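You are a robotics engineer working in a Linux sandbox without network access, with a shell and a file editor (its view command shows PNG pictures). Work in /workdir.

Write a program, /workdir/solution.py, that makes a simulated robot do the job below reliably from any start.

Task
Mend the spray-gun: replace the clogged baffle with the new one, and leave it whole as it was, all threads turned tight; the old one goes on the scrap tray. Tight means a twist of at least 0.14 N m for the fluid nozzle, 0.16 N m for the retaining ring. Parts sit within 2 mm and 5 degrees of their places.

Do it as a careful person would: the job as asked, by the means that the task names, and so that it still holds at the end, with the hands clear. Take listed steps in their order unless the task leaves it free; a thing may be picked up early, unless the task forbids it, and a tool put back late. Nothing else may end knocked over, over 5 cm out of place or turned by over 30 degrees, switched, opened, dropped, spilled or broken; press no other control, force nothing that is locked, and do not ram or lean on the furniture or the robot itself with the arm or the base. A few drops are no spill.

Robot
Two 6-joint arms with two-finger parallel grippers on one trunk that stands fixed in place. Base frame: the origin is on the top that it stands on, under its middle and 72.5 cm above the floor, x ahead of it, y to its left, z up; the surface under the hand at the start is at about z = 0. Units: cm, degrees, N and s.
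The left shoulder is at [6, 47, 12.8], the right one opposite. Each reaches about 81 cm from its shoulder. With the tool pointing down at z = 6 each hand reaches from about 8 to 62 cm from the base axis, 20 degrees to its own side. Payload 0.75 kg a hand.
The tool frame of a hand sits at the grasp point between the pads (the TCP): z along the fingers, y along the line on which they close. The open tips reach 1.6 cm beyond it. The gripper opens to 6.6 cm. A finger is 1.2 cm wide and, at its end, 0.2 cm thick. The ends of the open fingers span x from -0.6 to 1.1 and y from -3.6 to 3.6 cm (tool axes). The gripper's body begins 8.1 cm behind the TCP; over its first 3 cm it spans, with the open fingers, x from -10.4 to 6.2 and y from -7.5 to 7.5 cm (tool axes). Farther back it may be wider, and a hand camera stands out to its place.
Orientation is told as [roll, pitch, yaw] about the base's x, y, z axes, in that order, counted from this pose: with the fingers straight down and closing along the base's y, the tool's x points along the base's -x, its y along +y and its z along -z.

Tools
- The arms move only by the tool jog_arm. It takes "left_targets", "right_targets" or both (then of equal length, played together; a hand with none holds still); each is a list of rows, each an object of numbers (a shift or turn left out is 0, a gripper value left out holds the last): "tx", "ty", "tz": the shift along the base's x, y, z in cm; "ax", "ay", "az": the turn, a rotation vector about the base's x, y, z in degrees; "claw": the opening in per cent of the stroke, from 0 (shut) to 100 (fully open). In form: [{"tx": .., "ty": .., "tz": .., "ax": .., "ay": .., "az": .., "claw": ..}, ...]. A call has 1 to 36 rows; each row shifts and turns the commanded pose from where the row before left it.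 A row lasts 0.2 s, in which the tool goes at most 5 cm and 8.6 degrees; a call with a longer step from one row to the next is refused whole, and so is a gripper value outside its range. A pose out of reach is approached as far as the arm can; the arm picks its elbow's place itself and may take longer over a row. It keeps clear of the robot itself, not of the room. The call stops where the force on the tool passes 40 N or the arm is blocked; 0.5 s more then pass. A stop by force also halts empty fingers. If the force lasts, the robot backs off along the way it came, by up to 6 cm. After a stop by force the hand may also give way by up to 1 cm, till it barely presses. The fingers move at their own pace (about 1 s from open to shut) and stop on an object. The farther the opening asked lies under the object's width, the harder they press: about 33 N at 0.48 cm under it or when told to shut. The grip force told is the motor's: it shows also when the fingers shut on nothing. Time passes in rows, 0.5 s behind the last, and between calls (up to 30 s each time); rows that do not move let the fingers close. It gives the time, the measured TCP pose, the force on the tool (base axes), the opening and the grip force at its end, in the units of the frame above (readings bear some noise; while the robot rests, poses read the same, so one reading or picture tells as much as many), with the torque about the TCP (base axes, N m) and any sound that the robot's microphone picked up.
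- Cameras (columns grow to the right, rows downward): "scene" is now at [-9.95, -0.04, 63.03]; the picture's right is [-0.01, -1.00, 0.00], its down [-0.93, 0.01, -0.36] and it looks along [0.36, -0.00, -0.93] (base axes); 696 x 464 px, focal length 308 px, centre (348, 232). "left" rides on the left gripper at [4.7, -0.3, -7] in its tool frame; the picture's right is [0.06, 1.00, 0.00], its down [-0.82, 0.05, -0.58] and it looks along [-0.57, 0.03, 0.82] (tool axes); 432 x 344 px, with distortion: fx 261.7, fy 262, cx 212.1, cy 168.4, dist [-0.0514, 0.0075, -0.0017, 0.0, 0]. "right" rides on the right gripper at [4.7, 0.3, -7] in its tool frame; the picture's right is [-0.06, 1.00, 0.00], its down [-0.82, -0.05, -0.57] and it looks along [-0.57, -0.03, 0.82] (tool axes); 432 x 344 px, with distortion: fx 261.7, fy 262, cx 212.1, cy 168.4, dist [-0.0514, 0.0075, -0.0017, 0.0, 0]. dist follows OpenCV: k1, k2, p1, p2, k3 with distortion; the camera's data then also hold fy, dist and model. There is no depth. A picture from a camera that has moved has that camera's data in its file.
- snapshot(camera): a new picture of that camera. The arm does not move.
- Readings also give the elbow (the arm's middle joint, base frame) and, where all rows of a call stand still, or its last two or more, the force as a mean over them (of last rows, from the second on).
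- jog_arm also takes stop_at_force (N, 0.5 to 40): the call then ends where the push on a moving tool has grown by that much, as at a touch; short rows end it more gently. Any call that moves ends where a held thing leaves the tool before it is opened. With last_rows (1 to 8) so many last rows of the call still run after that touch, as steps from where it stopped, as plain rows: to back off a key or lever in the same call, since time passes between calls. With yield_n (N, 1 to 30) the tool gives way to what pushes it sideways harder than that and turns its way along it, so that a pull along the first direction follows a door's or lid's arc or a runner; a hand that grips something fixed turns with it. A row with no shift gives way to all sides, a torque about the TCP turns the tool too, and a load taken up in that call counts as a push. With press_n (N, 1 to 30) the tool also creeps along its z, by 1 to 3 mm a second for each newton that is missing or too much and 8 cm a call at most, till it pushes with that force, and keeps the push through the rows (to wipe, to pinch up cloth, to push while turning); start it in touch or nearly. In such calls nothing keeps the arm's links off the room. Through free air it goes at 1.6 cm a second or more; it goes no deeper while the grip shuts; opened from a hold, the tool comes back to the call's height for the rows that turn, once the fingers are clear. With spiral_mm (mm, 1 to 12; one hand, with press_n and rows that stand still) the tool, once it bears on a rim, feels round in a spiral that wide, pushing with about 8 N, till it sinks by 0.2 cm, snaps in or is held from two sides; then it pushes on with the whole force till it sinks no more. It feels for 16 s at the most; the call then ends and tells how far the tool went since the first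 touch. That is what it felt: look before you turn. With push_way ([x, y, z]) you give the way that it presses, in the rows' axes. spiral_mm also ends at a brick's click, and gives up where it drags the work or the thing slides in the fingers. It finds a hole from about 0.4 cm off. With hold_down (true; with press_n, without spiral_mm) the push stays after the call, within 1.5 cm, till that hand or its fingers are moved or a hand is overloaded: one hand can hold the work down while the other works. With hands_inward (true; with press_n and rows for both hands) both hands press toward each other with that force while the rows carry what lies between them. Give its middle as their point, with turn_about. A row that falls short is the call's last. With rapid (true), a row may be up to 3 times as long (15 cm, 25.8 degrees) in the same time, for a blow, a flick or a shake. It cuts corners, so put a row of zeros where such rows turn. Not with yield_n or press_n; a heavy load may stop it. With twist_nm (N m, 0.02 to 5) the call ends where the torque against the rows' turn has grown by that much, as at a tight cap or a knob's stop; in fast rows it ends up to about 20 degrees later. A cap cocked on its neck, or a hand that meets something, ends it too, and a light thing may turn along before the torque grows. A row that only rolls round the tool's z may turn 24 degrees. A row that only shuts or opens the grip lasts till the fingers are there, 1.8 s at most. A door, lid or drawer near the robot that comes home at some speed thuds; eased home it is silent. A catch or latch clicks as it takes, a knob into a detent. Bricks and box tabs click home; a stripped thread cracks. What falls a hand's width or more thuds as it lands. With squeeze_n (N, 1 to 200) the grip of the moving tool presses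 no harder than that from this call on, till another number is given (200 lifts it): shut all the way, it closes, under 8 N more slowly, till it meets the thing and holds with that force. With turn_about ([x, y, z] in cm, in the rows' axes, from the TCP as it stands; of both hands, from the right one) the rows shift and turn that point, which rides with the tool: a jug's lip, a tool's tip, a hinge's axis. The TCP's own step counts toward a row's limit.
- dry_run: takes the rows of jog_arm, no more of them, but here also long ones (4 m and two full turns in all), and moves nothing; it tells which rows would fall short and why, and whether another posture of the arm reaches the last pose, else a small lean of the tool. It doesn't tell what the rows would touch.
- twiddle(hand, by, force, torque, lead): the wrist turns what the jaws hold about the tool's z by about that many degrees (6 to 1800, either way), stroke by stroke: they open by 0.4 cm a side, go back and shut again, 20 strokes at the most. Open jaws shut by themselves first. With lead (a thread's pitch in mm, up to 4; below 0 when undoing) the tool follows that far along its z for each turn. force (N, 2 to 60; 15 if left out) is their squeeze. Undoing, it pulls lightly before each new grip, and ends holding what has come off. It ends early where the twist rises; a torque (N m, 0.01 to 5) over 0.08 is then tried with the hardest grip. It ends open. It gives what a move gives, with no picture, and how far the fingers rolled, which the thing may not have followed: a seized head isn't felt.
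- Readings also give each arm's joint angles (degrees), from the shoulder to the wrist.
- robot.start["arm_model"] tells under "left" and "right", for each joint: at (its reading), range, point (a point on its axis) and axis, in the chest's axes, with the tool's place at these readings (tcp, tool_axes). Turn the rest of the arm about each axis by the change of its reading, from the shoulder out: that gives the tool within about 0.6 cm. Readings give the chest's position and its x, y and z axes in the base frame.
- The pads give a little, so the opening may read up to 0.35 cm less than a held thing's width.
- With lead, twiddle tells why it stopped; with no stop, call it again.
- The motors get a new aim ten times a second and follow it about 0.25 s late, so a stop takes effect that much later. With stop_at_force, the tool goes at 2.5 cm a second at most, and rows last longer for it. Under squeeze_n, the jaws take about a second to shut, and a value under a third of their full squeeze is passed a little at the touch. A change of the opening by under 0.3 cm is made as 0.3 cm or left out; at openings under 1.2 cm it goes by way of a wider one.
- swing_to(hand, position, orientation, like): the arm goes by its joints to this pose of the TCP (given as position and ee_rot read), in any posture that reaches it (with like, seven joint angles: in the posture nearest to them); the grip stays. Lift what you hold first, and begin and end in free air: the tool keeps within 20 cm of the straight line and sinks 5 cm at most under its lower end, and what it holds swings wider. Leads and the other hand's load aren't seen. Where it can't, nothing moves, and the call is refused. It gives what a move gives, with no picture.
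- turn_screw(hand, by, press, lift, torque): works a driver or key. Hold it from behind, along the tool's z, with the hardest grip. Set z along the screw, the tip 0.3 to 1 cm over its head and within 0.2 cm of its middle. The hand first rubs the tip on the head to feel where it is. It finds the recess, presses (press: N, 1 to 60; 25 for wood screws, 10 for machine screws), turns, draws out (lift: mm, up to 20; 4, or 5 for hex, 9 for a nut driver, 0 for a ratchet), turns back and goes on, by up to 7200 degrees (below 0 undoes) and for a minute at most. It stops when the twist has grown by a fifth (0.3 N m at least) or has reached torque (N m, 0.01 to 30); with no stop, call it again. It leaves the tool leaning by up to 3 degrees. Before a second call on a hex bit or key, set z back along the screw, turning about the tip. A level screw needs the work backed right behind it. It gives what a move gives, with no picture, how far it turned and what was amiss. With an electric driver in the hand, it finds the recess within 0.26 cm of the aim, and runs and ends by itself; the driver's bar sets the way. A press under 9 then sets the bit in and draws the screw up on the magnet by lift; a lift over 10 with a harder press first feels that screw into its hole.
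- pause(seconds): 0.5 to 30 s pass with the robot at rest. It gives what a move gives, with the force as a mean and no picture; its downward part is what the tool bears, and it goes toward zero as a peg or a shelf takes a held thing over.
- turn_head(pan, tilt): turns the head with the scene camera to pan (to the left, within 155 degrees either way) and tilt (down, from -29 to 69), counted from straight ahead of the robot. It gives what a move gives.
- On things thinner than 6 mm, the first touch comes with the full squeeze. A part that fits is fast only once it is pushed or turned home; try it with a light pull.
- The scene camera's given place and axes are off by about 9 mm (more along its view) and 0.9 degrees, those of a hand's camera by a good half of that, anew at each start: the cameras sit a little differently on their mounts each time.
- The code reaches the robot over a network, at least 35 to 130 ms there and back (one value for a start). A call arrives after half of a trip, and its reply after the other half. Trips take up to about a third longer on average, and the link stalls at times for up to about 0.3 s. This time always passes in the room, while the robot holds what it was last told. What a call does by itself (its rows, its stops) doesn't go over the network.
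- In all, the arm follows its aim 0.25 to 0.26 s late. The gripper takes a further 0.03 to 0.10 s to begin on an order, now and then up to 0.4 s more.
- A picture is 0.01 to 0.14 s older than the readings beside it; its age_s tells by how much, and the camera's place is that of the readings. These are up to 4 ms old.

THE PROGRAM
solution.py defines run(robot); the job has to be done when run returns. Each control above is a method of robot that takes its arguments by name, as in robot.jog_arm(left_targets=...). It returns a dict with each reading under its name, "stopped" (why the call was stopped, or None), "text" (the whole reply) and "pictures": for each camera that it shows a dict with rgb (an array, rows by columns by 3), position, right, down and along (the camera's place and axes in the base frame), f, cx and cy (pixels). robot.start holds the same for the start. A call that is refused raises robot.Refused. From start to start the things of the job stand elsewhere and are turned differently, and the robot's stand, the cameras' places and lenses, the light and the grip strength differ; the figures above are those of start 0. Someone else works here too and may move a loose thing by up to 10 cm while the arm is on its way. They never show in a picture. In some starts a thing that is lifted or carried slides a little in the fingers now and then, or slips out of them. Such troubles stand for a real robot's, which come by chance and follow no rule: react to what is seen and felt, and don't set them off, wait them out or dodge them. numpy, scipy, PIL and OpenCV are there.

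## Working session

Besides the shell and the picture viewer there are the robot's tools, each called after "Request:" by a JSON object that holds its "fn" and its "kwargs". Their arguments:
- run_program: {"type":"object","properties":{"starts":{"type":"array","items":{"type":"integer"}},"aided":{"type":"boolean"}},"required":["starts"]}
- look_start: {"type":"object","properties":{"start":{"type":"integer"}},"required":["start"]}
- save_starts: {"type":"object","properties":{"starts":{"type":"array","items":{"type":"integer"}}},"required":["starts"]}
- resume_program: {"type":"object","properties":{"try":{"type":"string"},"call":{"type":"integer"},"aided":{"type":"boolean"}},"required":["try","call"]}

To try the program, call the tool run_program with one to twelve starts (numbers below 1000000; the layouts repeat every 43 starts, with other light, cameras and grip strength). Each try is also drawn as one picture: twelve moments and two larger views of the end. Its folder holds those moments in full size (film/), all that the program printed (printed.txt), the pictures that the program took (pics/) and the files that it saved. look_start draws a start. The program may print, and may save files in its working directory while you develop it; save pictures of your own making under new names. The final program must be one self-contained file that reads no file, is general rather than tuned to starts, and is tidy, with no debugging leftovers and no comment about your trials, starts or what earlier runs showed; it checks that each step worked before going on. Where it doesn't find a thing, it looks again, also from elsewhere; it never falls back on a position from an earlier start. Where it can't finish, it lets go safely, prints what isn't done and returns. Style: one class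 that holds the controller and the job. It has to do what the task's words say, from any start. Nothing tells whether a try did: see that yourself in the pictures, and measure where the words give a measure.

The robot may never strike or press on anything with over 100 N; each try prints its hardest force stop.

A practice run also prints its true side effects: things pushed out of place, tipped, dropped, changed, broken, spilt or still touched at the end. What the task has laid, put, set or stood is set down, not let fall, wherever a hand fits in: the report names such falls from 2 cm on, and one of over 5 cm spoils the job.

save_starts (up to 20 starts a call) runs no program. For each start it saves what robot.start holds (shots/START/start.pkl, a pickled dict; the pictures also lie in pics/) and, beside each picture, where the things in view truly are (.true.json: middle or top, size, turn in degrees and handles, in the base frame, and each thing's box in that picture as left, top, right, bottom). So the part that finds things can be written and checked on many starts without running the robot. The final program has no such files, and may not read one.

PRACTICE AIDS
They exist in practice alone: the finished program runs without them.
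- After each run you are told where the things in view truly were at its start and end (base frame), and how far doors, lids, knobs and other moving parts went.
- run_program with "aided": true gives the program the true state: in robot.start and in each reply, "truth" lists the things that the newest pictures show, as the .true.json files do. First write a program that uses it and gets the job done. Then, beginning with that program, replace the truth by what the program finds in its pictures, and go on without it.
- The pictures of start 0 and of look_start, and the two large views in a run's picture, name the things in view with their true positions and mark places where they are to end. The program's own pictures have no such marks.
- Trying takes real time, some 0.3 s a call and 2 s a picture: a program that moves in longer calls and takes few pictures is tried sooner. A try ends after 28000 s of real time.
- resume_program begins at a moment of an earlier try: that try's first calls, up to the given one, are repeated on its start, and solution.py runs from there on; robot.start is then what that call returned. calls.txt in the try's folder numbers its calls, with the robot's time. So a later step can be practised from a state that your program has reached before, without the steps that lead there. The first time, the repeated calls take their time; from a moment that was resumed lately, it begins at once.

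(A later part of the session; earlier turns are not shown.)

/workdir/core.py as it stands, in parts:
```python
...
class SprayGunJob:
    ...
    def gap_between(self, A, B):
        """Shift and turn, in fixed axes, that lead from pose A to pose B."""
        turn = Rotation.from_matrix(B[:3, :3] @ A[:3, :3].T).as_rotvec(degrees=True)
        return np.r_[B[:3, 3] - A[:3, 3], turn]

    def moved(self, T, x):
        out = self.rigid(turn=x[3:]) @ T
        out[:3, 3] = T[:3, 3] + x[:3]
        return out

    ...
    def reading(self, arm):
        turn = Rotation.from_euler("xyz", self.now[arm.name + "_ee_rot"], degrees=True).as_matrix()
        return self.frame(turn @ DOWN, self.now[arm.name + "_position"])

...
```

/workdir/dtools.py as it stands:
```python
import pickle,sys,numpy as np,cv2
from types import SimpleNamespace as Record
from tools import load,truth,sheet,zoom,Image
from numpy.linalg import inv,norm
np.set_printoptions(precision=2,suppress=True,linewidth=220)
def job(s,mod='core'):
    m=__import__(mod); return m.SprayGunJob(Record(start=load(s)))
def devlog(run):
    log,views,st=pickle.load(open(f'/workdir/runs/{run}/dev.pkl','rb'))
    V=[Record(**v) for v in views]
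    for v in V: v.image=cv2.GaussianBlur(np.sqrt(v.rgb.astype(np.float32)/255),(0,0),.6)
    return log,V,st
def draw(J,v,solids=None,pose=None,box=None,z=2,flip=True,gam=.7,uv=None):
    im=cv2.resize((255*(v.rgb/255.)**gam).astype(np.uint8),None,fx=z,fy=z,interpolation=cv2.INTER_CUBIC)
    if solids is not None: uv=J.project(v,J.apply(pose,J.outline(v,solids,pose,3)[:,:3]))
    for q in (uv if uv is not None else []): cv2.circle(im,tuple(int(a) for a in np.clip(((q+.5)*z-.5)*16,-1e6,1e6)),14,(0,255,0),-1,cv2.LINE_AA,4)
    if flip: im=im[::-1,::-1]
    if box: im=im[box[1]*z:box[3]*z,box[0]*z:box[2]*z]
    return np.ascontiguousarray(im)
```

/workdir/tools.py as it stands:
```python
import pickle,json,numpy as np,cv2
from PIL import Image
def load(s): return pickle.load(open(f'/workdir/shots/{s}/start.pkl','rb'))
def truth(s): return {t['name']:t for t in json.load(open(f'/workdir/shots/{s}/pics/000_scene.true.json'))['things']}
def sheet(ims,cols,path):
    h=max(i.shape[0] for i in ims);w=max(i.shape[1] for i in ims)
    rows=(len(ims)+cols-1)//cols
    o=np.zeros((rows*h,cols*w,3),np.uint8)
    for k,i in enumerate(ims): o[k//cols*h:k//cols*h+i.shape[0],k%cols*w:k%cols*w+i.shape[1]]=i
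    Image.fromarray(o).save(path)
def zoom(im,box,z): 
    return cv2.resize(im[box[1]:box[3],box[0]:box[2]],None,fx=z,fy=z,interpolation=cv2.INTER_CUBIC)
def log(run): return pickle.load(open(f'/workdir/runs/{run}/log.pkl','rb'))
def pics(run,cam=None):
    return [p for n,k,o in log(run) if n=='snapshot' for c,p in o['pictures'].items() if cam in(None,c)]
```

```bash
cd /workdir && cat > an5.py <<'E'
from dtools import *
import sys
run=sys.argv[1]; s=int(run.split('start')[1])
J=job(s); A=J.left
log,V,st=devlog(run)
cmd=A.command.copy(); D=[]; prev=J.reading(A); seg=0; pc=cmd
for n,(name,k,o) in enumerate(log):
    if 'left_position' not in o: continue
    J.now=dict(J.now,**o)
    if name=='jog_arm' and 'left_targets' in k:
        for r in k['left_targets']: cmd=J.moved(cmd,np.array([r.get(a,0) for a in ("tx","ty","tz","ax","ay","az")]))
        if o['stopped']: cmd=J.reading(A); seg+=1
        T=J.reading(A)
        if int(sys.argv[2])<=n<int(sys.argv[3]): print(n+1,seg,'%2d'%len(k['left_targets']),'G' if o['left_grasp_force']>5 else ' ','dcmd',J.gap_between(pc,cmd)[:5],'dT',J.gap_between(prev,T)[:5],'lag',J.gap_between(T,cmd),'F',o['left_ft_force'],o['left_torque'])
        prev=T; pc=cmd
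E
python an5.py 009_start12 0 130; python - <<'E'
import sys; sys.path.insert(0,'/workdir')
from dtools import *
log,V,st=devlog('009_start12')
print(log[23][2]['text'][:1500]); print(log[23][1]); print(log[25][1])
E
```

```text
2 0 21   dcmd [ -6.44   9.15 -15.55  -0.99  -1.  ] dT [ -6.43   9.29 -15.28  -1.96   1.02] lag [-0.01 -0.14 -0.27 -0.66 -1.91 -0.02] F [5.8, -3.9, 1.3] [0.11, 0.11, -0.01]
5 0  5   dcmd [ 3.24 -9.33  5.74  1.79  0.15] dT [ 3.19 -9.12  5.4   1.   -0.4 ] lag [ 0.04 -0.36  0.08  0.13 -1.37 -0.02] F [-2.7, 6.0, -3.9] [-0.12, -0.05, -0.04]
6 0  4   dcmd [-0.16 -6.04 -0.34 -0.67 -0.65] dT [-0.15 -5.99 -0.14 -0.5  -0.5 ] lag [ 0.03 -0.41 -0.12 -0.05 -1.52  0.24] F [-3.6, 6.6, -5.1] [-0.12, 0.0, -0.02]
8 0  1   dcmd [-0.14 -1.85 -2.15 -2.76  0.69] dT [-0.03 -1.9  -1.65 -3.2  -0.09] lag [-0.08 -0.36 -0.62  0.39 -0.72  0.14] F [1.3, -1.1, 3.0] [0.1, 0.02, -0.01]
10 0 14   dcmd [-0.02 -2.97  2.95  0.14  3.61] dT [-0.15 -2.94  2.32  0.94  3.37] lag [ 0.05 -0.39  0.01  0.08 -0.01  0.1 ] F [-4.6, 7.9, -3.7] [-0.13, -0.1, -0.01]
11 0  2   dcmd [-4.07  0.26  1.35 -1.78  0.24] dT [-3.68 -0.28  0.43 -0.49  0.32] lag [-0.34  0.16  0.93 -1.21 -0.15 -0.18] F [3.5, -8.0, 4.0] [0.13, 0.0, 0.03]
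13 0  2   dcmd [ 4.2  -0.01 -1.2   2.3   0.69] dT [ 3.4   0.32 -0.25  0.92  0.36] lag [ 0.46 -0.17 -0.02  0.18  0.23 -0.3 ] F [-5.0, 7.2, -4.2] [-0.12, -0.1, 0.05]
14 0 14   dcmd [ 0.23 -5.01 -1.93  1.07  1.77] dT [ 0.55 -4.94 -2.11  1.88  0.6 ] lag [ 0.14 -0.24  0.16 -1.49  0.48  0.16] F [-4.0, 9.7, -5.3] [-0.15, -0.03, 0.01]
16 0 14   dcmd [-0.13  5.3   3.15 -2.88 -3.48] dT [ 0.18  4.77  2.27 -3.46 -1.24] lag [-0.17  0.28  1.04 -0.63 -0.35 -0.28] F [4.6, -8.1, 2.4] [-0.11, -0.11, 0.0]
17 0 14   dcmd [ 0.04  1.92 -3.   -0.11 -5.53] dT [-0.32  2.03 -2.96 -1.4  -3.04] lag [ 0.18  0.17  1.   -1.07 -1.88 -0.03] F [4.3, -8.0, 2.2] [0.14, 0.1, 0.03]
19 0  4   dcmd [ 0.01 -2.14 -7.79  1.04 -0.51] dT [ 0.08 -1.76 -6.38 -0.61 -1.15] lag [ 0.11 -0.21 -0.41  0.33 -1.17 -0.27] F [0.9, -1.1, 3.2] [0.15, 0.03, 0.0]
20 0  1   dcmd [ 0.02 -0.07 -0.24  0.16 -0.25] dT [ 0.07 -0.07 -0.26  0.06 -0.21] lag [ 0.06 -0.21 -0.39  0.43 -1.2   0.05] F [0.4, -1.1, 3.0] [0.12, 0.12, -0.01]
21 0  1   dcmd [-0.03 -0.02 -0.06  0.12 -0.11] dT [-0.03  0.02 -0.09  0.1  -0.02] lag [ 0.07 -0.24 -0.36  0.45 -1.3   0.11] F [0.3, -1.3, 3.4] [0.09, 0.12, -0.04]
22 0  1 G dcmd [0. 0. 0. 0. 0.] dT [ 0.13 -0.03 -0.02  0.09 -0.63] lag [-0.06 -0.21 -0.34  0.36 -0.67  0.19] F [1.8, 0.0, 5.8] [-0.02, 0.25, -0.1]
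23 0 24 G dcmd [ 0.05  0.03  2.02  2.29 -7.46] dT [-0.08 -0.1   0.09  0.71 -5.06] lag [ 0.07 -0.09  1.59 -1.9  -0.34  0.12] F [6.6, -6.8, -24.9] [-0.42, 0.74, -0.04]
24 0  1 G dcmd [-0.01  0.02  0.7   0.   -0.01] dT [0.   0.02 0.02 0.51 0.02] lag [ 0.06 -0.09  2.27 -2.4  -0.36 -0.4 ] F [5.7, -8.9, -32.7] [-0.45, 0.45, -0.05]
26 0  1 G dcmd [ 0.01 -0.02 -1.4  -0.08 -0.05] dT [ 0.01  0.   -0.01  0.    0.  ] lag [ 0.06 -0.11  0.87 -2.49 -0.42 -0.37] F [6.0, -9.9, 1.6] [0.23, 0.93, -0.07]
27 0  1   dcmd [0. 0. 0. 0. 0.] dT [-0.03  0.07  0.06 -0.12 -0.08] lag [ 0.09 -0.18  0.81 -2.37 -0.33 -0.17] F [3.7, -7.7, 1.5] [0.13, 0.09, 0.02]
28 0 26   dcmd [ 0.1   0.02 -1.01 -2.48  7.37] dT [-0.1   0.25 -0.13  0.2   2.99] lag [ 0.3  -0.41 -0.06 -0.42 -1.38 -0.1 ] F [-4.1, 6.4, -2.2] [-0.15, -0.04, 0.0]
29 0  1   dcmd [-0.06 -0.19  1.1  -2.29 -0.67] dT [ 0.01 -0.32  0.02 -0.92 -0.04] lag [ 0.22 -0.29  1.02 -1.79 -2.01  0.01] F [0.6, -2.2, -1.2] [0.15, 0.05, 0.02]
30 0  1   dcmd [ 0.12  0.1   0.05  0.13 -0.34] dT [0.05 0.01 0.02 0.   0.  ] lag [ 0.3  -0.2   1.05 -1.66 -2.35 -0.07] F [0.9, -2.2, -0.6] [0.13, 0.07, 0.02]
31 0  1 G dcmd [0. 0. 0. 0. 0.] dT [ 0.14  0.08  0.01 -0.03 -0.2 ] lag [ 0.16 -0.28  1.04 -1.63 -2.15 -0.08] F [2.5, -3.8, -0.3] [0.17, 0.14, -0.03]
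32 0 24 G dcmd [ -0.25  -0.09   0.74   4.31 -11.55] dT [-0.08 -0.12  0.18 -0.38  5.  ] lag [-0.01 -0.25  1.6  -2.54 -0.34  0.34] F [2.8, -1.7, -21.5] [-0.16, 0.23, -0.01]
33 0  1 G dcmd [ 0.15  0.1   0.7   0.01 -0.02] dT [0.01 0.   0.02 0.46 0.32] lag [ 0.13 -0.15  2.28 -3.   -0.68  0.18] F [3.5, -2.7, -28.4] [-0.3, 0.08, -0.05]
35 0  1 G dcmd [ 0.02 -0.02 -1.4  -0.08 -0.05] dT [ 0.    0.   -0.01 -0.35 -0.24] lag [ 0.15 -0.17  0.89 -2.74 -0.49  0.2 ] F [6.8, -7.7, 2.1] [0.4, 0.91, -0.07]
36 0  1   dcmd [0. 0. 0. 0. 0.] dT [ 0.01 -0.03  0.01 -0.12 -0.08] lag [ 0.14 -0.14  0.88 -2.62 -0.41  0.2 ] F [3.9, -7.3, 0.3] [0.14, 0.12, 0.0]
37 0 27   dcmd [ 0.11  0.01 -1.12 -3.08  9.  ] dT [ 0.02  0.21 -0.06  0.51 -4.38] lag [ 0.22 -0.34 -0.18 -0.31 -1.23 -0.42] F [-4.1, 7.5, -1.9] [-0.15, -0.04, -0.01]
38 0  1   dcmd [-0.18 -0.07  1.17 -2.05 -0.54] dT [-0.13 -0.15  0.02 -0.34  0.36] lag [ 0.18 -0.26  0.96 -2.02 -2.14 -0.04] F [1.0, -1.9, -1.4] [0.09, 0.03, -0.03]
39 0  1   dcmd [ 0.11  0.09 -0.01  0.1  -0.39] dT [ 0.16 -0.06  0.05 -0.18 -0.47] lag [ 0.13 -0.1   0.9  -1.72 -2.06 -0.01] F [3.8, -7.2, 1.0] [0.13, 0.07, -0.03]
40 0  1   dcmd [-0.26  0.19 -0.06  0.42  0.65] dT [-0.07  0.08 -0.02  0.    0.  ] lag [-0.06  0.01  0.86 -1.32 -1.4  -0.05] F [4.1, -6.4, -0.4] [-0.12, -0.1, -0.03]
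41 0  1   dcmd [-0.03  0.01 -1.53  1.84  1.13] dT [-0.15  0.07 -0.03  0.2   0.57] lag [ 0.06 -0.05 -0.64  0.33 -0.84 -0.12] F [0.4, 0.8, 0.9] [-0.18, -0.04, 0.04]
42 0  1   dcmd [ 0.25 -0.12 -0.   -0.33 -0.72] dT [ 0.03 -0.04 -0.07 -0.02 -0.1 ] lag [ 0.28 -0.13 -0.58  0.01 -1.47 -0.2 ] F [-0.1, 1.1, 1.8] [0.08, 0.11, 0.03]
43 0  1   dcmd [ 0.03  0.03  1.52 -1.74 -1.06] dT [ 0.18  0.01 -0.03 -0.07 -0.39] lag [ 0.13 -0.1   0.97 -1.66 -2.14  0.23] F [1.8, -3.7, -0.7] [-0.06, -0.07, 0.0]
44 0  1   dcmd [-0.3  -0.1   0.24  0.    0.45] dT [-0.16  0.01  0.06  0.13  0.18] lag [-0.01 -0.22  1.16 -1.79 -1.87  0.23] F [1.4, -1.6, -2.8] [-0.17, -0.12, -0.01]
45 0  1 G dcmd [0. 0. 0. 0. 0.] dT [ 0.18  0.17  0.02  0.2  -0.03] lag [-0.19 -0.39  1.14 -1.98 -1.84 -0.07] F [4.3, -3.4, -1.4] [0.19, 0.01, -0.01]
46 0 24 G dcmd [  0.02   0.01   0.52   3.56 -11.68] dT [-0.11 -0.39  0.22 -0.68  5.21] lag [-0.06  0.01  1.44 -2.14  0.01  0.25] F [5.9, -6.7, -24.8] [-0.35, 0.03, -0.07]
47 0  1 G dcmd [ 0.15  0.1   0.7   0.   -0.02] dT [0.03 0.13 0.25 0.45 0.23] lag [ 0.06 -0.02  1.88 -2.58 -0.24 -0.12] F [5.5, -7.0, -30.7] [-0.33, 0.01, 0.02]
49 0  1 G dcmd [ 0.03 -0.04 -2.92  1.67  0.9 ] dT [ 0.01 -0.01 -0.04 -0.23 -0.16] lag [ 0.08 -0.05 -0.99 -0.68  0.82 -0.17] F [4.0, -2.7, 15.2] [0.38, 0.74, -0.06]
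50 0  1   dcmd [0. 0. 0. 0. 0.] dT [-0.01  0.    0.01 -0.2   0.03] lag [ 0.09 -0.05 -1.   -0.49  0.78 -0.17] F [-1.6, 1.0, 0.0] [-0.12, -0.09, 0.02]
51 0 27   dcmd [ 0.09  0.03  0.3  -1.12  6.19] dT [-0.09  0.33 -0.49 -0.1   4.95] lag [ 0.27 -0.35 -0.21 -0.31 -1.44  0.01] F [-3.7, 5.7, -0.8] [-0.06, -0.05, -0.01]
52 0  1   dcmd [-0.06 -0.41  0.12 -0.76 -0.4 ] dT [ 0.02 -0.16  0.11 -0.35 -0.24] lag [ 0.19 -0.59 -0.21 -0.72 -1.59  0.06] F [-3.7, 7.5, -1.7] [0.18, 0.06, -0.01]
53 0  1   dcmd [-0.07 -0.1   0.03 -0.19  0.23] dT [ 0.02 -0.15  0.02 -0.21 -0.06] lag [ 0.1  -0.54 -0.19 -0.69 -1.3   0.1 ] F [-3.7, 6.2, -0.5] [0.13, 0.05, -0.06]
54 0  1   dcmd [-0.05  0.48  1.33 -0.88 -0.49] dT [-0.11  0.04  0.1   0.03  0.2 ] lag [ 0.16 -0.1   1.03 -1.61 -1.99  0.05] F [2.0, -4.5, -1.4] [-0.12, -0.13, 0.0]
55 0  1   dcmd [ 0.26 -0.11 -1.54  1.49  0.34] dT [ 0.15  0.04  0.03  0.03 -0.41] lag [ 0.27 -0.25 -0.54 -0.16 -1.23  0.13] F [-1.1, 1.8, 0.7] [0.04, 0.13, 0.02]
56 0  1   dcmd [-0.12 -0.05 -0.07 -0.1   0.46] dT [-0.05  0.03 -0.25  0.36  0.34] lag [ 0.2  -0.33 -0.36 -0.62 -1.12  0.43] F [-3.2, 5.6, -2.1] [-0.12, -0.13, -0.04]
57 0  1   dcmd [-0.02  0.01  1.58 -1.91 -0.98] dT [-0.03 -0.04  0.04 -0.16  0.23] lag [ 0.21 -0.28  1.17 -2.37 -2.33  0.04] F [-0.6, 0.6, -3.5] [-0.02, -0.03, 0.02]
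58 0  1   dcmd [-0.03 -0.02  0.08  0.03 -0.47] dT [ 0.03 -0.02  0.13 -0.13 -0.18] lag [ 0.15 -0.29  1.12 -2.21 -2.6  -0.03] F [1.4, -2.0, -1.8] [0.14, 0.11, 0.04]
59 0  1 G dcmd [0. 0. 0. 0. 0.] dT [ 0.09 -0.13  0.28 -0.71 -0.58] lag [ 0.06 -0.16  0.84 -1.5  -2.02 -0.06] F [4.4, -7.4, 0.1] [0.19, 0.18, 0.01]
60 0 24 G dcmd [  0.07   0.06   0.69   5.12 -13.19] dT [ 0.03  0.24  0.16  1.2  -6.75] lag [ 0.1  -0.33  1.37 -2.66 -0.48  0.48] F [2.3, -2.2, -19.5] [0.11, 0.35, -0.04]
61 0  1 G dcmd [ 0.03 -0.06 -0.88  1.82  0.97] dT [ 0.01 -0.02  0.    1.01  0.54] lag [ 0.12 -0.37  0.48 -1.84 -0.05 -0.21] F [-4.6, 6.4, -7.1] [-0.41, -0.4, 0.07]
63 0  1 G dcmd [-0.02  0.05  0.18 -1.9  -1.04] dT [-0.01  0.01  0.   -0.79 -0.48] lag [ 0.1  -0.33  0.66 -2.95 -0.62 -0.3 ] F [4.8, -3.8, 3.5] [0.47, 1.06, -0.01]
64 0  1   dcmd [0. 0. 0. 0. 0.] dT [ 0.11 -0.25  0.05 -0.71 -0.59] lag [-0.01 -0.08  0.61 -2.24 -0.03 -0.33] F [3.2, -7.0, 0.4] [0.17, 0.14, 0.01]
65 0 26   dcmd [ 0.11  0.   -1.28 -3.76 10.41] dT [-0.15  0.23 -0.4  -1.38  5.96] lag [ 0.26 -0.31 -0.27 -0.59 -1.51 -0.11] F [-4.8, 7.1, -1.8] [-0.17, -0.09, 0.02]
66 0  1   dcmd [-0.33 -0.13  1.32 -2.19 -0.72] dT [-0.07 -0.23  0.14 -0.71  0.02] lag [-0.01 -0.2   0.92 -2.08 -2.25 -0.12] F [2.8, -5.9, -0.6] [0.17, 0.07, -0.03]
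67 0  1   dcmd [-0.    0.32 -0.12  0.86  0.  ] dT [ 0.05  0.04  0.    0.08 -0.12] lag [-0.06  0.07  0.79 -1.3  -2.13  0.13] F [4.0, -7.1, 0.3] [-0.1, 0.0, 0.0]
68 0  1   dcmd [-0.04  0.09 -0.1   0.22  0.08] dT [-0.06  0.09 -0.04  0.1  -0.02] lag [-0.04  0.08  0.73 -1.18 -2.03  0.16] F [4.1, -8.4, 1.8] [0.1, 0.07, 0.02]
69 0  1   dcmd [ 0.16  0.08 -1.54  1.86  1.01] dT [ 0.    0.07 -0.02  0.3  -0.05] lag [ 0.12  0.09 -0.8   0.4  -0.98  0.19] F [-0.8, -0.3, 1.8] [-0.1, -0.06, 0.01]
70 0  1   dcmd [-0.01 -0.22 -0.06 -0.62  0.14] dT [ 0.03  0.04 -0.14  0.13  0.18] lag [ 0.09 -0.16 -0.72 -0.35 -1.02 -0.12] F [-1.5, 2.0, 1.8] [0.05, 0.0, -0.03]
71 0  1   dcmd [-0.04 -0.02  1.52 -1.84 -0.92] dT [-0.01 -0.13  0.02 -0.39  0.07] lag [ 0.06 -0.05  0.78 -1.81 -2.01 -0.09] F [3.1, -5.9, 0.4] [0.17, 0.08, 0.01]
72 0  1   dcmd [-0.15  0.17  0.    0.71 -0.04] dT [ 0.05  0.03  0.15 -0.05 -0.3 ] lag [-0.14  0.09  0.64 -1.04 -1.75 -0.22] F [4.1, -7.2, 0.0] [-0.15, -0.03, 0.0]
73 0  1   dcmd [-0.12 -0.05 -1.53  1.72  1.31] dT [-0.25  0.1  -0.01  0.38  0.44] lag [-0.01 -0.05 -0.88  0.28 -0.88 -0.25] F [0.5, -1.6, 2.3] [-0.1, -0.1, 0.0]
74 0  1   dcmd [ 0.54 -0.22  0.12 -0.73 -0.8 ] dT [ 0.12  0.03 -0.34  0.48 -0.18] lag [ 0.41 -0.3  -0.42 -0.91 -1.49  0.03] F [-3.4, 6.2, -2.1] [0.13, 0.08, -0.01]
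75 0  1 G dcmd [0. 0. 0. 0. 0.] dT [ 0.2   0.01  0.02 -0.12 -0.08] lag [ 0.21 -0.31 -0.44 -0.79 -1.41  0.03] F [-3.3, 6.1, -0.3] [-0.05, -0.1, 0.0]
76 0 24 G dcmd [-0.31 -0.01  2.08 -2.97 10.  ] dT [-0.08 -0.27  0.18 -0.37  4.99] lag [-0.02 -0.06  1.46 -2.39 -0.21  0.58] F [3.7, -5.2, -28.4] [-0.3, 0.05, -0.06]
77 0  1 G dcmd [ 0.15  0.1   0.7   0.   -0.02] dT [0.01 0.13 0.25 0.48 0.42] lag [ 0.12 -0.09  1.91 -2.87 -0.66  0.12] F [2.9, -5.6, -33.1] [-0.3, 0.04, 0.02]
79 0  1 G dcmd [ 0.01 -0.01 -1.4  -0.08 -0.06] dT [ 0.01  0.01 -0.01 -0.45 -0.22] lag [ 0.12 -0.11  0.52 -2.51 -0.49  0.15] F [6.4, -8.8, 3.1] [0.42, 0.9, -0.06]
80 0  1   dcmd [0. 0. 0. 0. 0.] dT [ 0.03 -0.04 -0.03 -0.23 -0.16] lag [ 0.09 -0.07  0.55 -2.27 -0.33  0.15] F [4.6, -7.6, 1.3] [0.14, 0.12, -0.02]
81 0 27   dcmd [ 0.11  0.01 -1.13 -2.71 10.11] dT [-0.03  0.2  -0.21  0.22 -5.92] lag [ 0.23 -0.26 -0.37 -0.38 -1.26 -0.37] F [-1.7, 2.2, -0.3] [0.17, 0.03, 0.01]
82 0  1   dcmd [-0.31 -0.23  0.09 -0.21  0.26] dT [-0.22 -0.22  0.15 -0.1   0.02] lag [ 0.14 -0.27 -0.43 -0.5  -1.02 -0.23] F [-3.7, 6.3, -2.0] [-0.17, -0.12, 0.0]
83 0  1   dcmd [ 0.25  0.16 -0.23 -0.09 -0.04] dT [ 0.03  0.    0.02 -0.24  0.35] lag [ 0.36 -0.11 -0.68 -0.33 -1.41  0.08] F [-1.6, 2.3, 1.4] [0.13, 0.03, -0.03]
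84 0  1   dcmd [ 0.16  0.11 -0.03  0.31 -0.51] dT [ 0.25 -0.01 -0.04 -0.2  -0.57] lag [ 0.28  0.   -0.67  0.17 -1.35 -0.01] F [0.3, -0.7, 2.3] [0.14, 0.13, -0.02]
85 0  1   dcmd [-0.25 -0.03  0.2   0.4   0.19] dT [ 0.05  0.11  0.    0.49 -0.09] lag [-0.02 -0.14 -0.47  0.08 -1.07 -0.39] F [-2.3, 2.1, -0.3] [-0.16, -0.04, 0.01]
86 0  1   dcmd [-0.33  0.14  1.21 -1.47 -0.25] dT [-0.26  0.15  0.01  0.4   0.54] lag [-0.09 -0.15  0.74 -1.8  -1.86 -0.3 ] F [1.9, -4.4, -0.7] [-0.06, -0.11, 0.01]
87 0  1   dcmd [ 0.13 -0.27  0.01 -0.77 -0.38] dT [ 0.07 -0.23  0.03 -0.74 -0.17] lag [-0.03 -0.19  0.71 -1.81 -2.08 -0.  ] F [2.9, -5.1, -0.5] [0.16, 0.02, -0.03]
88 0  1   dcmd [ 0.02  0.22 -1.44  2.4   0.8 ] dT [ 0.   -0.01 -0.02  0.16 -0.23] lag [-0.01  0.04 -0.71  0.43 -1.05 -0.07] F [-0.2, 0.0, 0.7] [-0.14, -0.05, 0.0]
89 0  1   dcmd [ 0.07  0.09 -0.02 -0.04  0.36] dT [-0.03  0.08  0.    0.21  0.06] lag [ 0.09  0.05 -0.72  0.17 -0.75 -0.02] F [-0.8, 0.4, 1.2] [-0.09, -0.1, -0.02]
90 0  1 G dcmd [0. 0. 0. 0. 0.] dT [ 0.16  0.07 -0.02 -0.12 -0.08] lag [-0.07 -0.02 -0.7   0.29 -0.67 -0.12] F [1.3, -1.5, 3.5] [-0.11, 0.0, -0.02]
91 0 24 G dcmd [-0.07 -0.22  2.14  1.93 -8.74] dT [-0.17 -0.06  0.52 -0.68  5.22] lag [ 0.03 -0.18  0.91 -2.53 -0.13  0.  ] F [2.3, -2.5, -4.3] [-0.16, -0.03, 0.01]
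92 0  1 G dcmd [ 0.15  0.1   0.7   0.   -0.02] dT [0.02 0.05 0.39 0.21 0.06] lag [ 0.16 -0.13  1.22 -2.74 -0.21 -0.18] F [2.6, -2.9, -6.0] [-0.09, -0.03, 0.0]
94 0 14 G dcmd [ 0.08 -0.17  5.55  1.66  0.92] dT [-0.02 -0.12  7.12  0.25  0.26] lag [ 0.26 -0.18 -0.35 -1.33  0.46  0.13] F [-3.3, 8.0, -4.9] [-0.16, -0.07, 0.01]
95 0 26 G dcmd [ 0.11  0.08  0.12 -0.57 -7.36] dT [ 0.16  0.03  0.17 -1.89 -4.45] lag [ 0.21 -0.13 -0.4  -0.46 -1.28 -0.38] F [-1.6, 2.2, -0.8] [0.09, 0.09, 0.01]
97 0 16 G dcmd [ -6.58  20.34 -18.68   0.58  -1.31] dT [ -6.34  20.27 -18.03  -0.29  -1.9 ] lag [-0.03 -0.05 -1.05  0.42 -0.7   0.32] F [0.5, -1.9, 2.6] [0.15, 0.07, -0.03]
99 0 11 G dcmd [-0.11 -0.2  -2.6   0.59  0.09] dT [ 0.11 -0.31 -1.7  -0.4  -0.5 ] lag [-0.25  0.06 -1.95  1.41 -0.1  -0.05] F [-5.1, 9.1, 35.8] [0.42, 0.36, -0.05]
101 0  1 G dcmd [ 0.09 -0.13  1.2   0.06  0.09] dT [-0.29  0.21  0.05  0.79  0.71] lag [ 0.13 -0.29 -0.81  0.68 -0.72 -0.16] F [-0.3, 1.4, 2.6] [-0.2, -0.23, -0.01]
102 0  1   dcmd [0. 0. 0. 0. 0.] dT [-0.08  0.06  0.02  0.2   0.2 ] lag [ 0.21 -0.35 -0.83  0.48 -0.92 -0.15] F [-2.9, 3.0, 0.1] [-0.15, -0.1, 0.02]
103 0  1   dcmd [ 0.26 -0.38  3.77 -2.11 -1.55] dT [ 0.25 -0.33  3.08 -0.69 -0.41] lag [ 0.22 -0.4  -0.14 -0.93 -2.07 -0.21] F [-0.1, 0.6, -5.2] [-0.11, -0.05, 0.01]
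105 0  2   dcmd [-0.01 -0.01  4.65  0.57  0.23] dT [-0.02  0.01  4.66  0.4   0.2 ] lag [ 0.24 -0.42 -0.15 -0.78 -2.04  0.09] F [0.4, 0.9, -5.6] [-0.1, -0.07, 0.0]
107 0  7   dcmd [  6.12 -11.32  10.8    1.64   1.37] dT [  6.3  -11.34  11.11   0.6    0.4 ] lag [ 0.06 -0.4  -0.46  0.27 -1.07 -0.29] F [-3.6, 5.5, -3.5] [-0.16, -0.04, -0.03]
108 0  4   dcmd [-0.26 -8.82  0.46 -0.38  0.49] dT [-0.29 -8.83  0.38 -0.    0.3 ] lag [ 0.08 -0.39 -0.38 -0.12 -0.88 -0.23] F [-3.3, 6.9, -4.4] [-0.1, -0.08, -0.04]
110 0 14   dcmd [-2.96  0.28  0.94 -1.41  3.67] dT [-2.77 -0.36  0.1   0.33  2.2 ] lag [-0.1   0.25  0.46 -1.17 -0.29 -0.04] F [2.4, -3.5, -1.1] [-0.17, -0.06, -0.01]
112 0  8   dcmd [ -4.19   1.62  -8.16  -0.35 -33.22] dT [ -4.23   1.97  -6.92  -1.78 -33.31] lag [-0.07 -0.09 -0.79  0.38 -0.14 -0.31] F [1.3, -2.5, 1.9] [0.12, 0.03, 0.07]
114 0 19   dcmd [7.48 5.46 3.59 9.7  6.39] dT [7.43 5.21 2.82 9.84 8.33] lag [-0.01  0.15 -0.02 -1.27 -1.72  0.4 ] F [4.4, -5.6, 1.5] [0.11, 0.08, -0.04]
116 0  6   dcmd [-0.13 -6.98  3.37 21.24  1.58] dT [-0.32 -6.51  3.59 20.19  1.09] lag [ 0.18 -0.31 -0.24 -0.26 -1.26 -0.16] F [-3.9, 7.2, -4.6] [-0.14, -0.05, 0.0]
117 0  1   dcmd [-0.02  0.16 -0.32 -2.03 -1.45] dT [ 0.2  -0.31 -1.15 -0.7  -0.59] lag [-0.04  0.15  0.59 -1.59 -2.1  -0.11] F [4.3, -8.2, 3.3] [0.13, 0.12, 0.02]
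119 0  5   dcmd [ 0.01  0.08 -5.43  1.81  0.81] dT [-0.04  0.3  -3.95 -0.   -0.4 ] lag [ 0.   -0.06 -0.89  0.24 -0.9   0.07] F [0.2, -0.7, 3.4] [0.12, 0.11, -0.02]
121 0  1 G dcmd [0. 0. 0. 0. 0.] dT [ 0.02 -0.02 -0.21  0.    0.1 ] lag [-0.02 -0.04 -0.68  0.24 -1.   -0.03] F [1.4, -2.0, 4.6] [0.18, 0.13, 0.01]
123 0 11 G dcmd [-0.11  0.13  5.28 -1.66 -0.81] dT [-0.09  0.11  3.62  0.3   0.1 ] lag [-0.04 -0.02  0.98 -1.72 -1.91  0.08] F [0.2, 0.6, -3.5] [-0.17, -0.1, -0.05]
125 0  1 G dcmd [ 0.06 -0.38  0.95  1.48  1.19] dT [-0.13 -0.04  2.35 -0.1   0.5 ] lag [ 0.15 -0.36 -0.41 -0.15 -1.22 -0.03] F [-4.3, 7.3, -3.7] [-0.15, -0.1, 0.06]
127 0 14 G dcmd [  0.99  20.44 -18.1    0.16  -1.3 ] dT [  1.18  20.19 -17.29  -0.7   -1.8 ] lag [-0.05 -0.11 -1.23  0.73 -0.71  0.17] F [0.9, -1.4, 2.5] [0.09, 0.09, -0.01]
129 0 12 G dcmd [-0.17 -0.12 -2.78  0.61  0.03] dT [-0.18 -0.15 -2.37  0.5  -0.1 ] lag [-0.04 -0.08 -1.64  0.84 -0.58 -0.06] F [-1.0, 3.7, 26.2] [0.31, 0.68, -0.08]
time_s: 38.2
left_position: [26.55, 8.55, 13.28]
left_ee_rot: [-0.8, 0.6, 80.5]
left_ft_force: [5.7, -8.9, -32.7]
left_torque: [-0.45, 0.45, -0.05]
left_finger_gap: 4.56
left_grasp_force: 32.1
left_joint angles: [62.0, 16.1, 0.0, 86.9, -0.2, 76.0, 142.5]
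left_elbow: [12.59, 34.59, 40.01]
right_position: [31.62, -35.3, 29.46]
right_ee_rot: [-0.4, 0.3, 0.0]
right_ft_force: [-0.1, -0.8, 0.2]
right_torque: [0.01, -0.01, 0.03]
right_finger_gap: 6.6
right_grasp_force: 0.0
right_joint angles: [24.7, -13.2, 0.0, 91.6, -0.2, 102.1, 24.6]
right_elbow: [5.0, -47.39, 43.41]
left joints allow a turn about the tool's z of: [310.0, -30.0]
chest position: [0.02, -0.0, 12.8]
chest axes: [[1.0, 0.0, -0.0003], [0.0, 1.0, 0.0], [0.0003, 0.0, 1.0]]
head pan, tilt: [-6.9, 51.0]
{'left_targets': [{'tx': -0.010754230552556976, 'ty': 0.016417231285856815, 'tz': 0.7004292476759773, 'ax': 0.0044151299130609145, 'ay': -0.014373959154048644, 'az': -0.31484553720412445}]}
{'left_targets': [{'tx': 0.014882838074701255, 'ty': -0.020362263780473455, 'tz': -1.4037139404627084, 'ax': -0.08497728659254954, 'ay': -0.052692239780112844, 'az': 0.031646754425727446}]}
```

```bash
cd /workdir && for r in 005_start0 006_start0 007_start0 008_start0; do echo == $r; ls runs/$r | tr '\n' ' '; wc -l runs/$r/calls.txt; sed -n '/^def run/,$p' runs/$r/solution.py | head -50; done
```

```text
== 005_start0
calls.txt film film.png log.pkl pics printed.txt solution.py 18 runs/005_start0/calls.txt
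def run(robot):
    d=Dev(robot); h='left'
    try:
        d.go(h,[22,14,27],rpy(0,0,-70))
        d.exact(h,[12,9,19],rpy(0,0,-90)); d.snap(h)
        d.exact(h,[12,9,13.0],rpy(0,0,-90)); d.show(h); d.snap(h); d.truth()
        d.go(h,claw=0); d.show(h); d.snap(h)
        o=d.tw(h,by=-360,force=30,lead=-1.5); print(o['text']); d.snap(h); d.truth()
        o=d.tw(h,by=-360,force=30,lead=-1.5); d.snap(h); d.truth()
        o=d.tw(h,by=-720,force=30,lead=-1.5); d.snap(h); d.truth()
        d.snap('scene'); d.truth()
    finally: d.save()
== 006_start0
calls.txt film film.png log.pkl pics printed.txt solution.py 77 runs/006_start0/calls.txt
def run(robot):
    d=Dev(robot); h='left'
    R=rpy(0,0,-90)
    def park(p,z):
        d.go(h,[p[0],p[1],22],R); d.snap(h)
        d.go(h,[p[0],p[1],z+3],R); d.go(h,[p[0],p[1],z-1],R,step=.4,stop_at_force=6); d.show(h,'down'); d.snap(h); d.truth()
        d.go(h,claw=90); d.go(h,[p[0],p[1],7],R); d.snap(h); d.truth(); d.go(h,[p[0],p[1],22],R)
    try:
        d.go(h,[12.1,9,13.3],rpy(0,0,60)); d.go(h,[12.1,9,13.3],R); d.exact(h,[12.2,9,13.3],R); d.snap(h)
        d.go(h,claw=0); d.show(h)
        for z in (14.5,15.5,17,19,22):
            d.go(h,[12.2,9,z],step=.5,stop_at_force=15); d.show(h,'lift'); d.snap(h); d.truth()
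            if d.last['stopped']: return
        park([20,33],1.9)
        d.exact(h,[12.2,9,20],R); d.snap(h)
        d.exact(h,[12.2,9,16.0],R); d.snap(h)
        d.go(h,claw=0); d.show(h); d.snap(h)
        for z in (17.5,19,22):
            d.go(h,[12.2,9,z],step=.5,stop_at_force=15); d.show(h,'lift'); d.snap(h); d.truth()
        park([20,24],2.2)
        d.exact(h,[12.2,9,20],R); d.snap(h)
        d.exact(h,[12.2,9,15.4],R); d.snap(h)
        d.go(h,claw=0); d.show(h); d.snap(h); d.truth()
    finally: d.save()
== 007_start0
calls.txt film film.png log.pkl pics printed.txt rec.pkl solution.py 67 runs/007_start0/calls.txt
def run(robot):
    d=Dev(robot); h='left'
    K=Kin(robot.start['arm_model'][h],np.array(robot.start['chest position']))
    g=[t['centre'] for t in robot.start['truth'] if t['name']=='air cap'][0]
    G=np.array([g[0],g[1],0]); rng=np.random.default_rng(1)
    rec=[]
    def mv(p,R,snap=False,**k):
        o=d.go(h,p,R,**k)
        pic=d.snap(h) if snap else None
        rec.append((d.cmd[h],{a:b for a,b in o.items() if a.startswith(('left','time'))},pic))
    try:
        d.go('right',[28,-40,33])
        mv(G+[6,8,30],rpy(0,0,-45))
        mv(G+[0,4,22],rpy(0,0,-90),True)
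        q0=K.ik(*d.cmd[h],K.at)
        for j in range(6):
            for a in (2.5,0,-2.5,0):
                q=q0.copy(); q[j]+=a*(1 if j<3 else 2); p,R,_=K.fk(q); mv(p,R,a==0,tail=1)
        for i in range(3): mv(p,R,tail=8)
        for p,y,pi in [((0,0,20),-90,0),((0,0,19),-45,0),((0,0,19),0,0),((0,0,19),45,0),((0,0,19),85,0),((0,-5,21),85,0),((-4,0,24),0,0),((-4,4,21),-45,0),((0,7,17),-90,0),((0,7,22),-90,15),((0,4,26),-90,10)]:
            if p[2]<20 and p[1]>3: mv(G+[p[0],p[1],22],rpy(0,pi,y))
            mv(G+p,rpy(0,pi,y),True)
        d.snap('scene')
    finally: pickle.dump((robot.start,rec),open('rec.pkl','wb')); d.save()
== 008_start0
calls.txt film film.png log.pkl pics printed.txt rec.pkl solution.py 82 runs/008_start0/calls.txt
def run(robot):
    d=Dev(robot); h='left'
    K=Kin(robot.start['arm_model'][h],np.array(robot.start['chest position']))
    g=[t['centre'] for t in robot.start['truth'] if t['name']=='air cap'][0]
    G=np.array([g[0],g[1],0]); rng=np.random.default_rng(1)
    rec=[]; fing=[]
    def mv(p,R,snap=False,**k):
        o=d.go(h,p,R,**k)
        pic=d.snap(h) if snap else None
        rec.append((d.cmd[h],{a:b for a,b in o.items() if a.startswith(('left','time'))},pic))
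    try:
        d.go('right',[28,-40,33])
        d.go('right',[26,-36,25],rpy(0,0,90)); d.go('right',[26,-36,12])
        d.go('left',[26,36,32],rpy(0,0,-90)); d.go('left',[20,30,25]); d.go('left',[20,30,12])
        for c in (100,75,50,25,0,50,100):
            for hh in ('left','right'):
                d.go(hh,claw=c); p=d.snap(hh); fing.append((hh,d.last[hh+'_finger_gap'],d.pose(hh),p))
        d.go('left',[20,30,25])
        mv(G+[0,0,22],rpy(0,0,-90))
        q0=K.ik(*d.cmd[h],K.at)
        sc=np.array([.07,.2,.12,.12,.12,.12])
        for a in list(range(1,13))+list(range(11,-7,-1))+list(range(-5,7)):
            p,R,_=K.fk(q0+a*sc); mv(p,R)
        for i in range(4): mv(p,R,tail=10)
    finally: pickle.dump((robot.start,rec,fing),open('rec.pkl','wb')); d.save()
```

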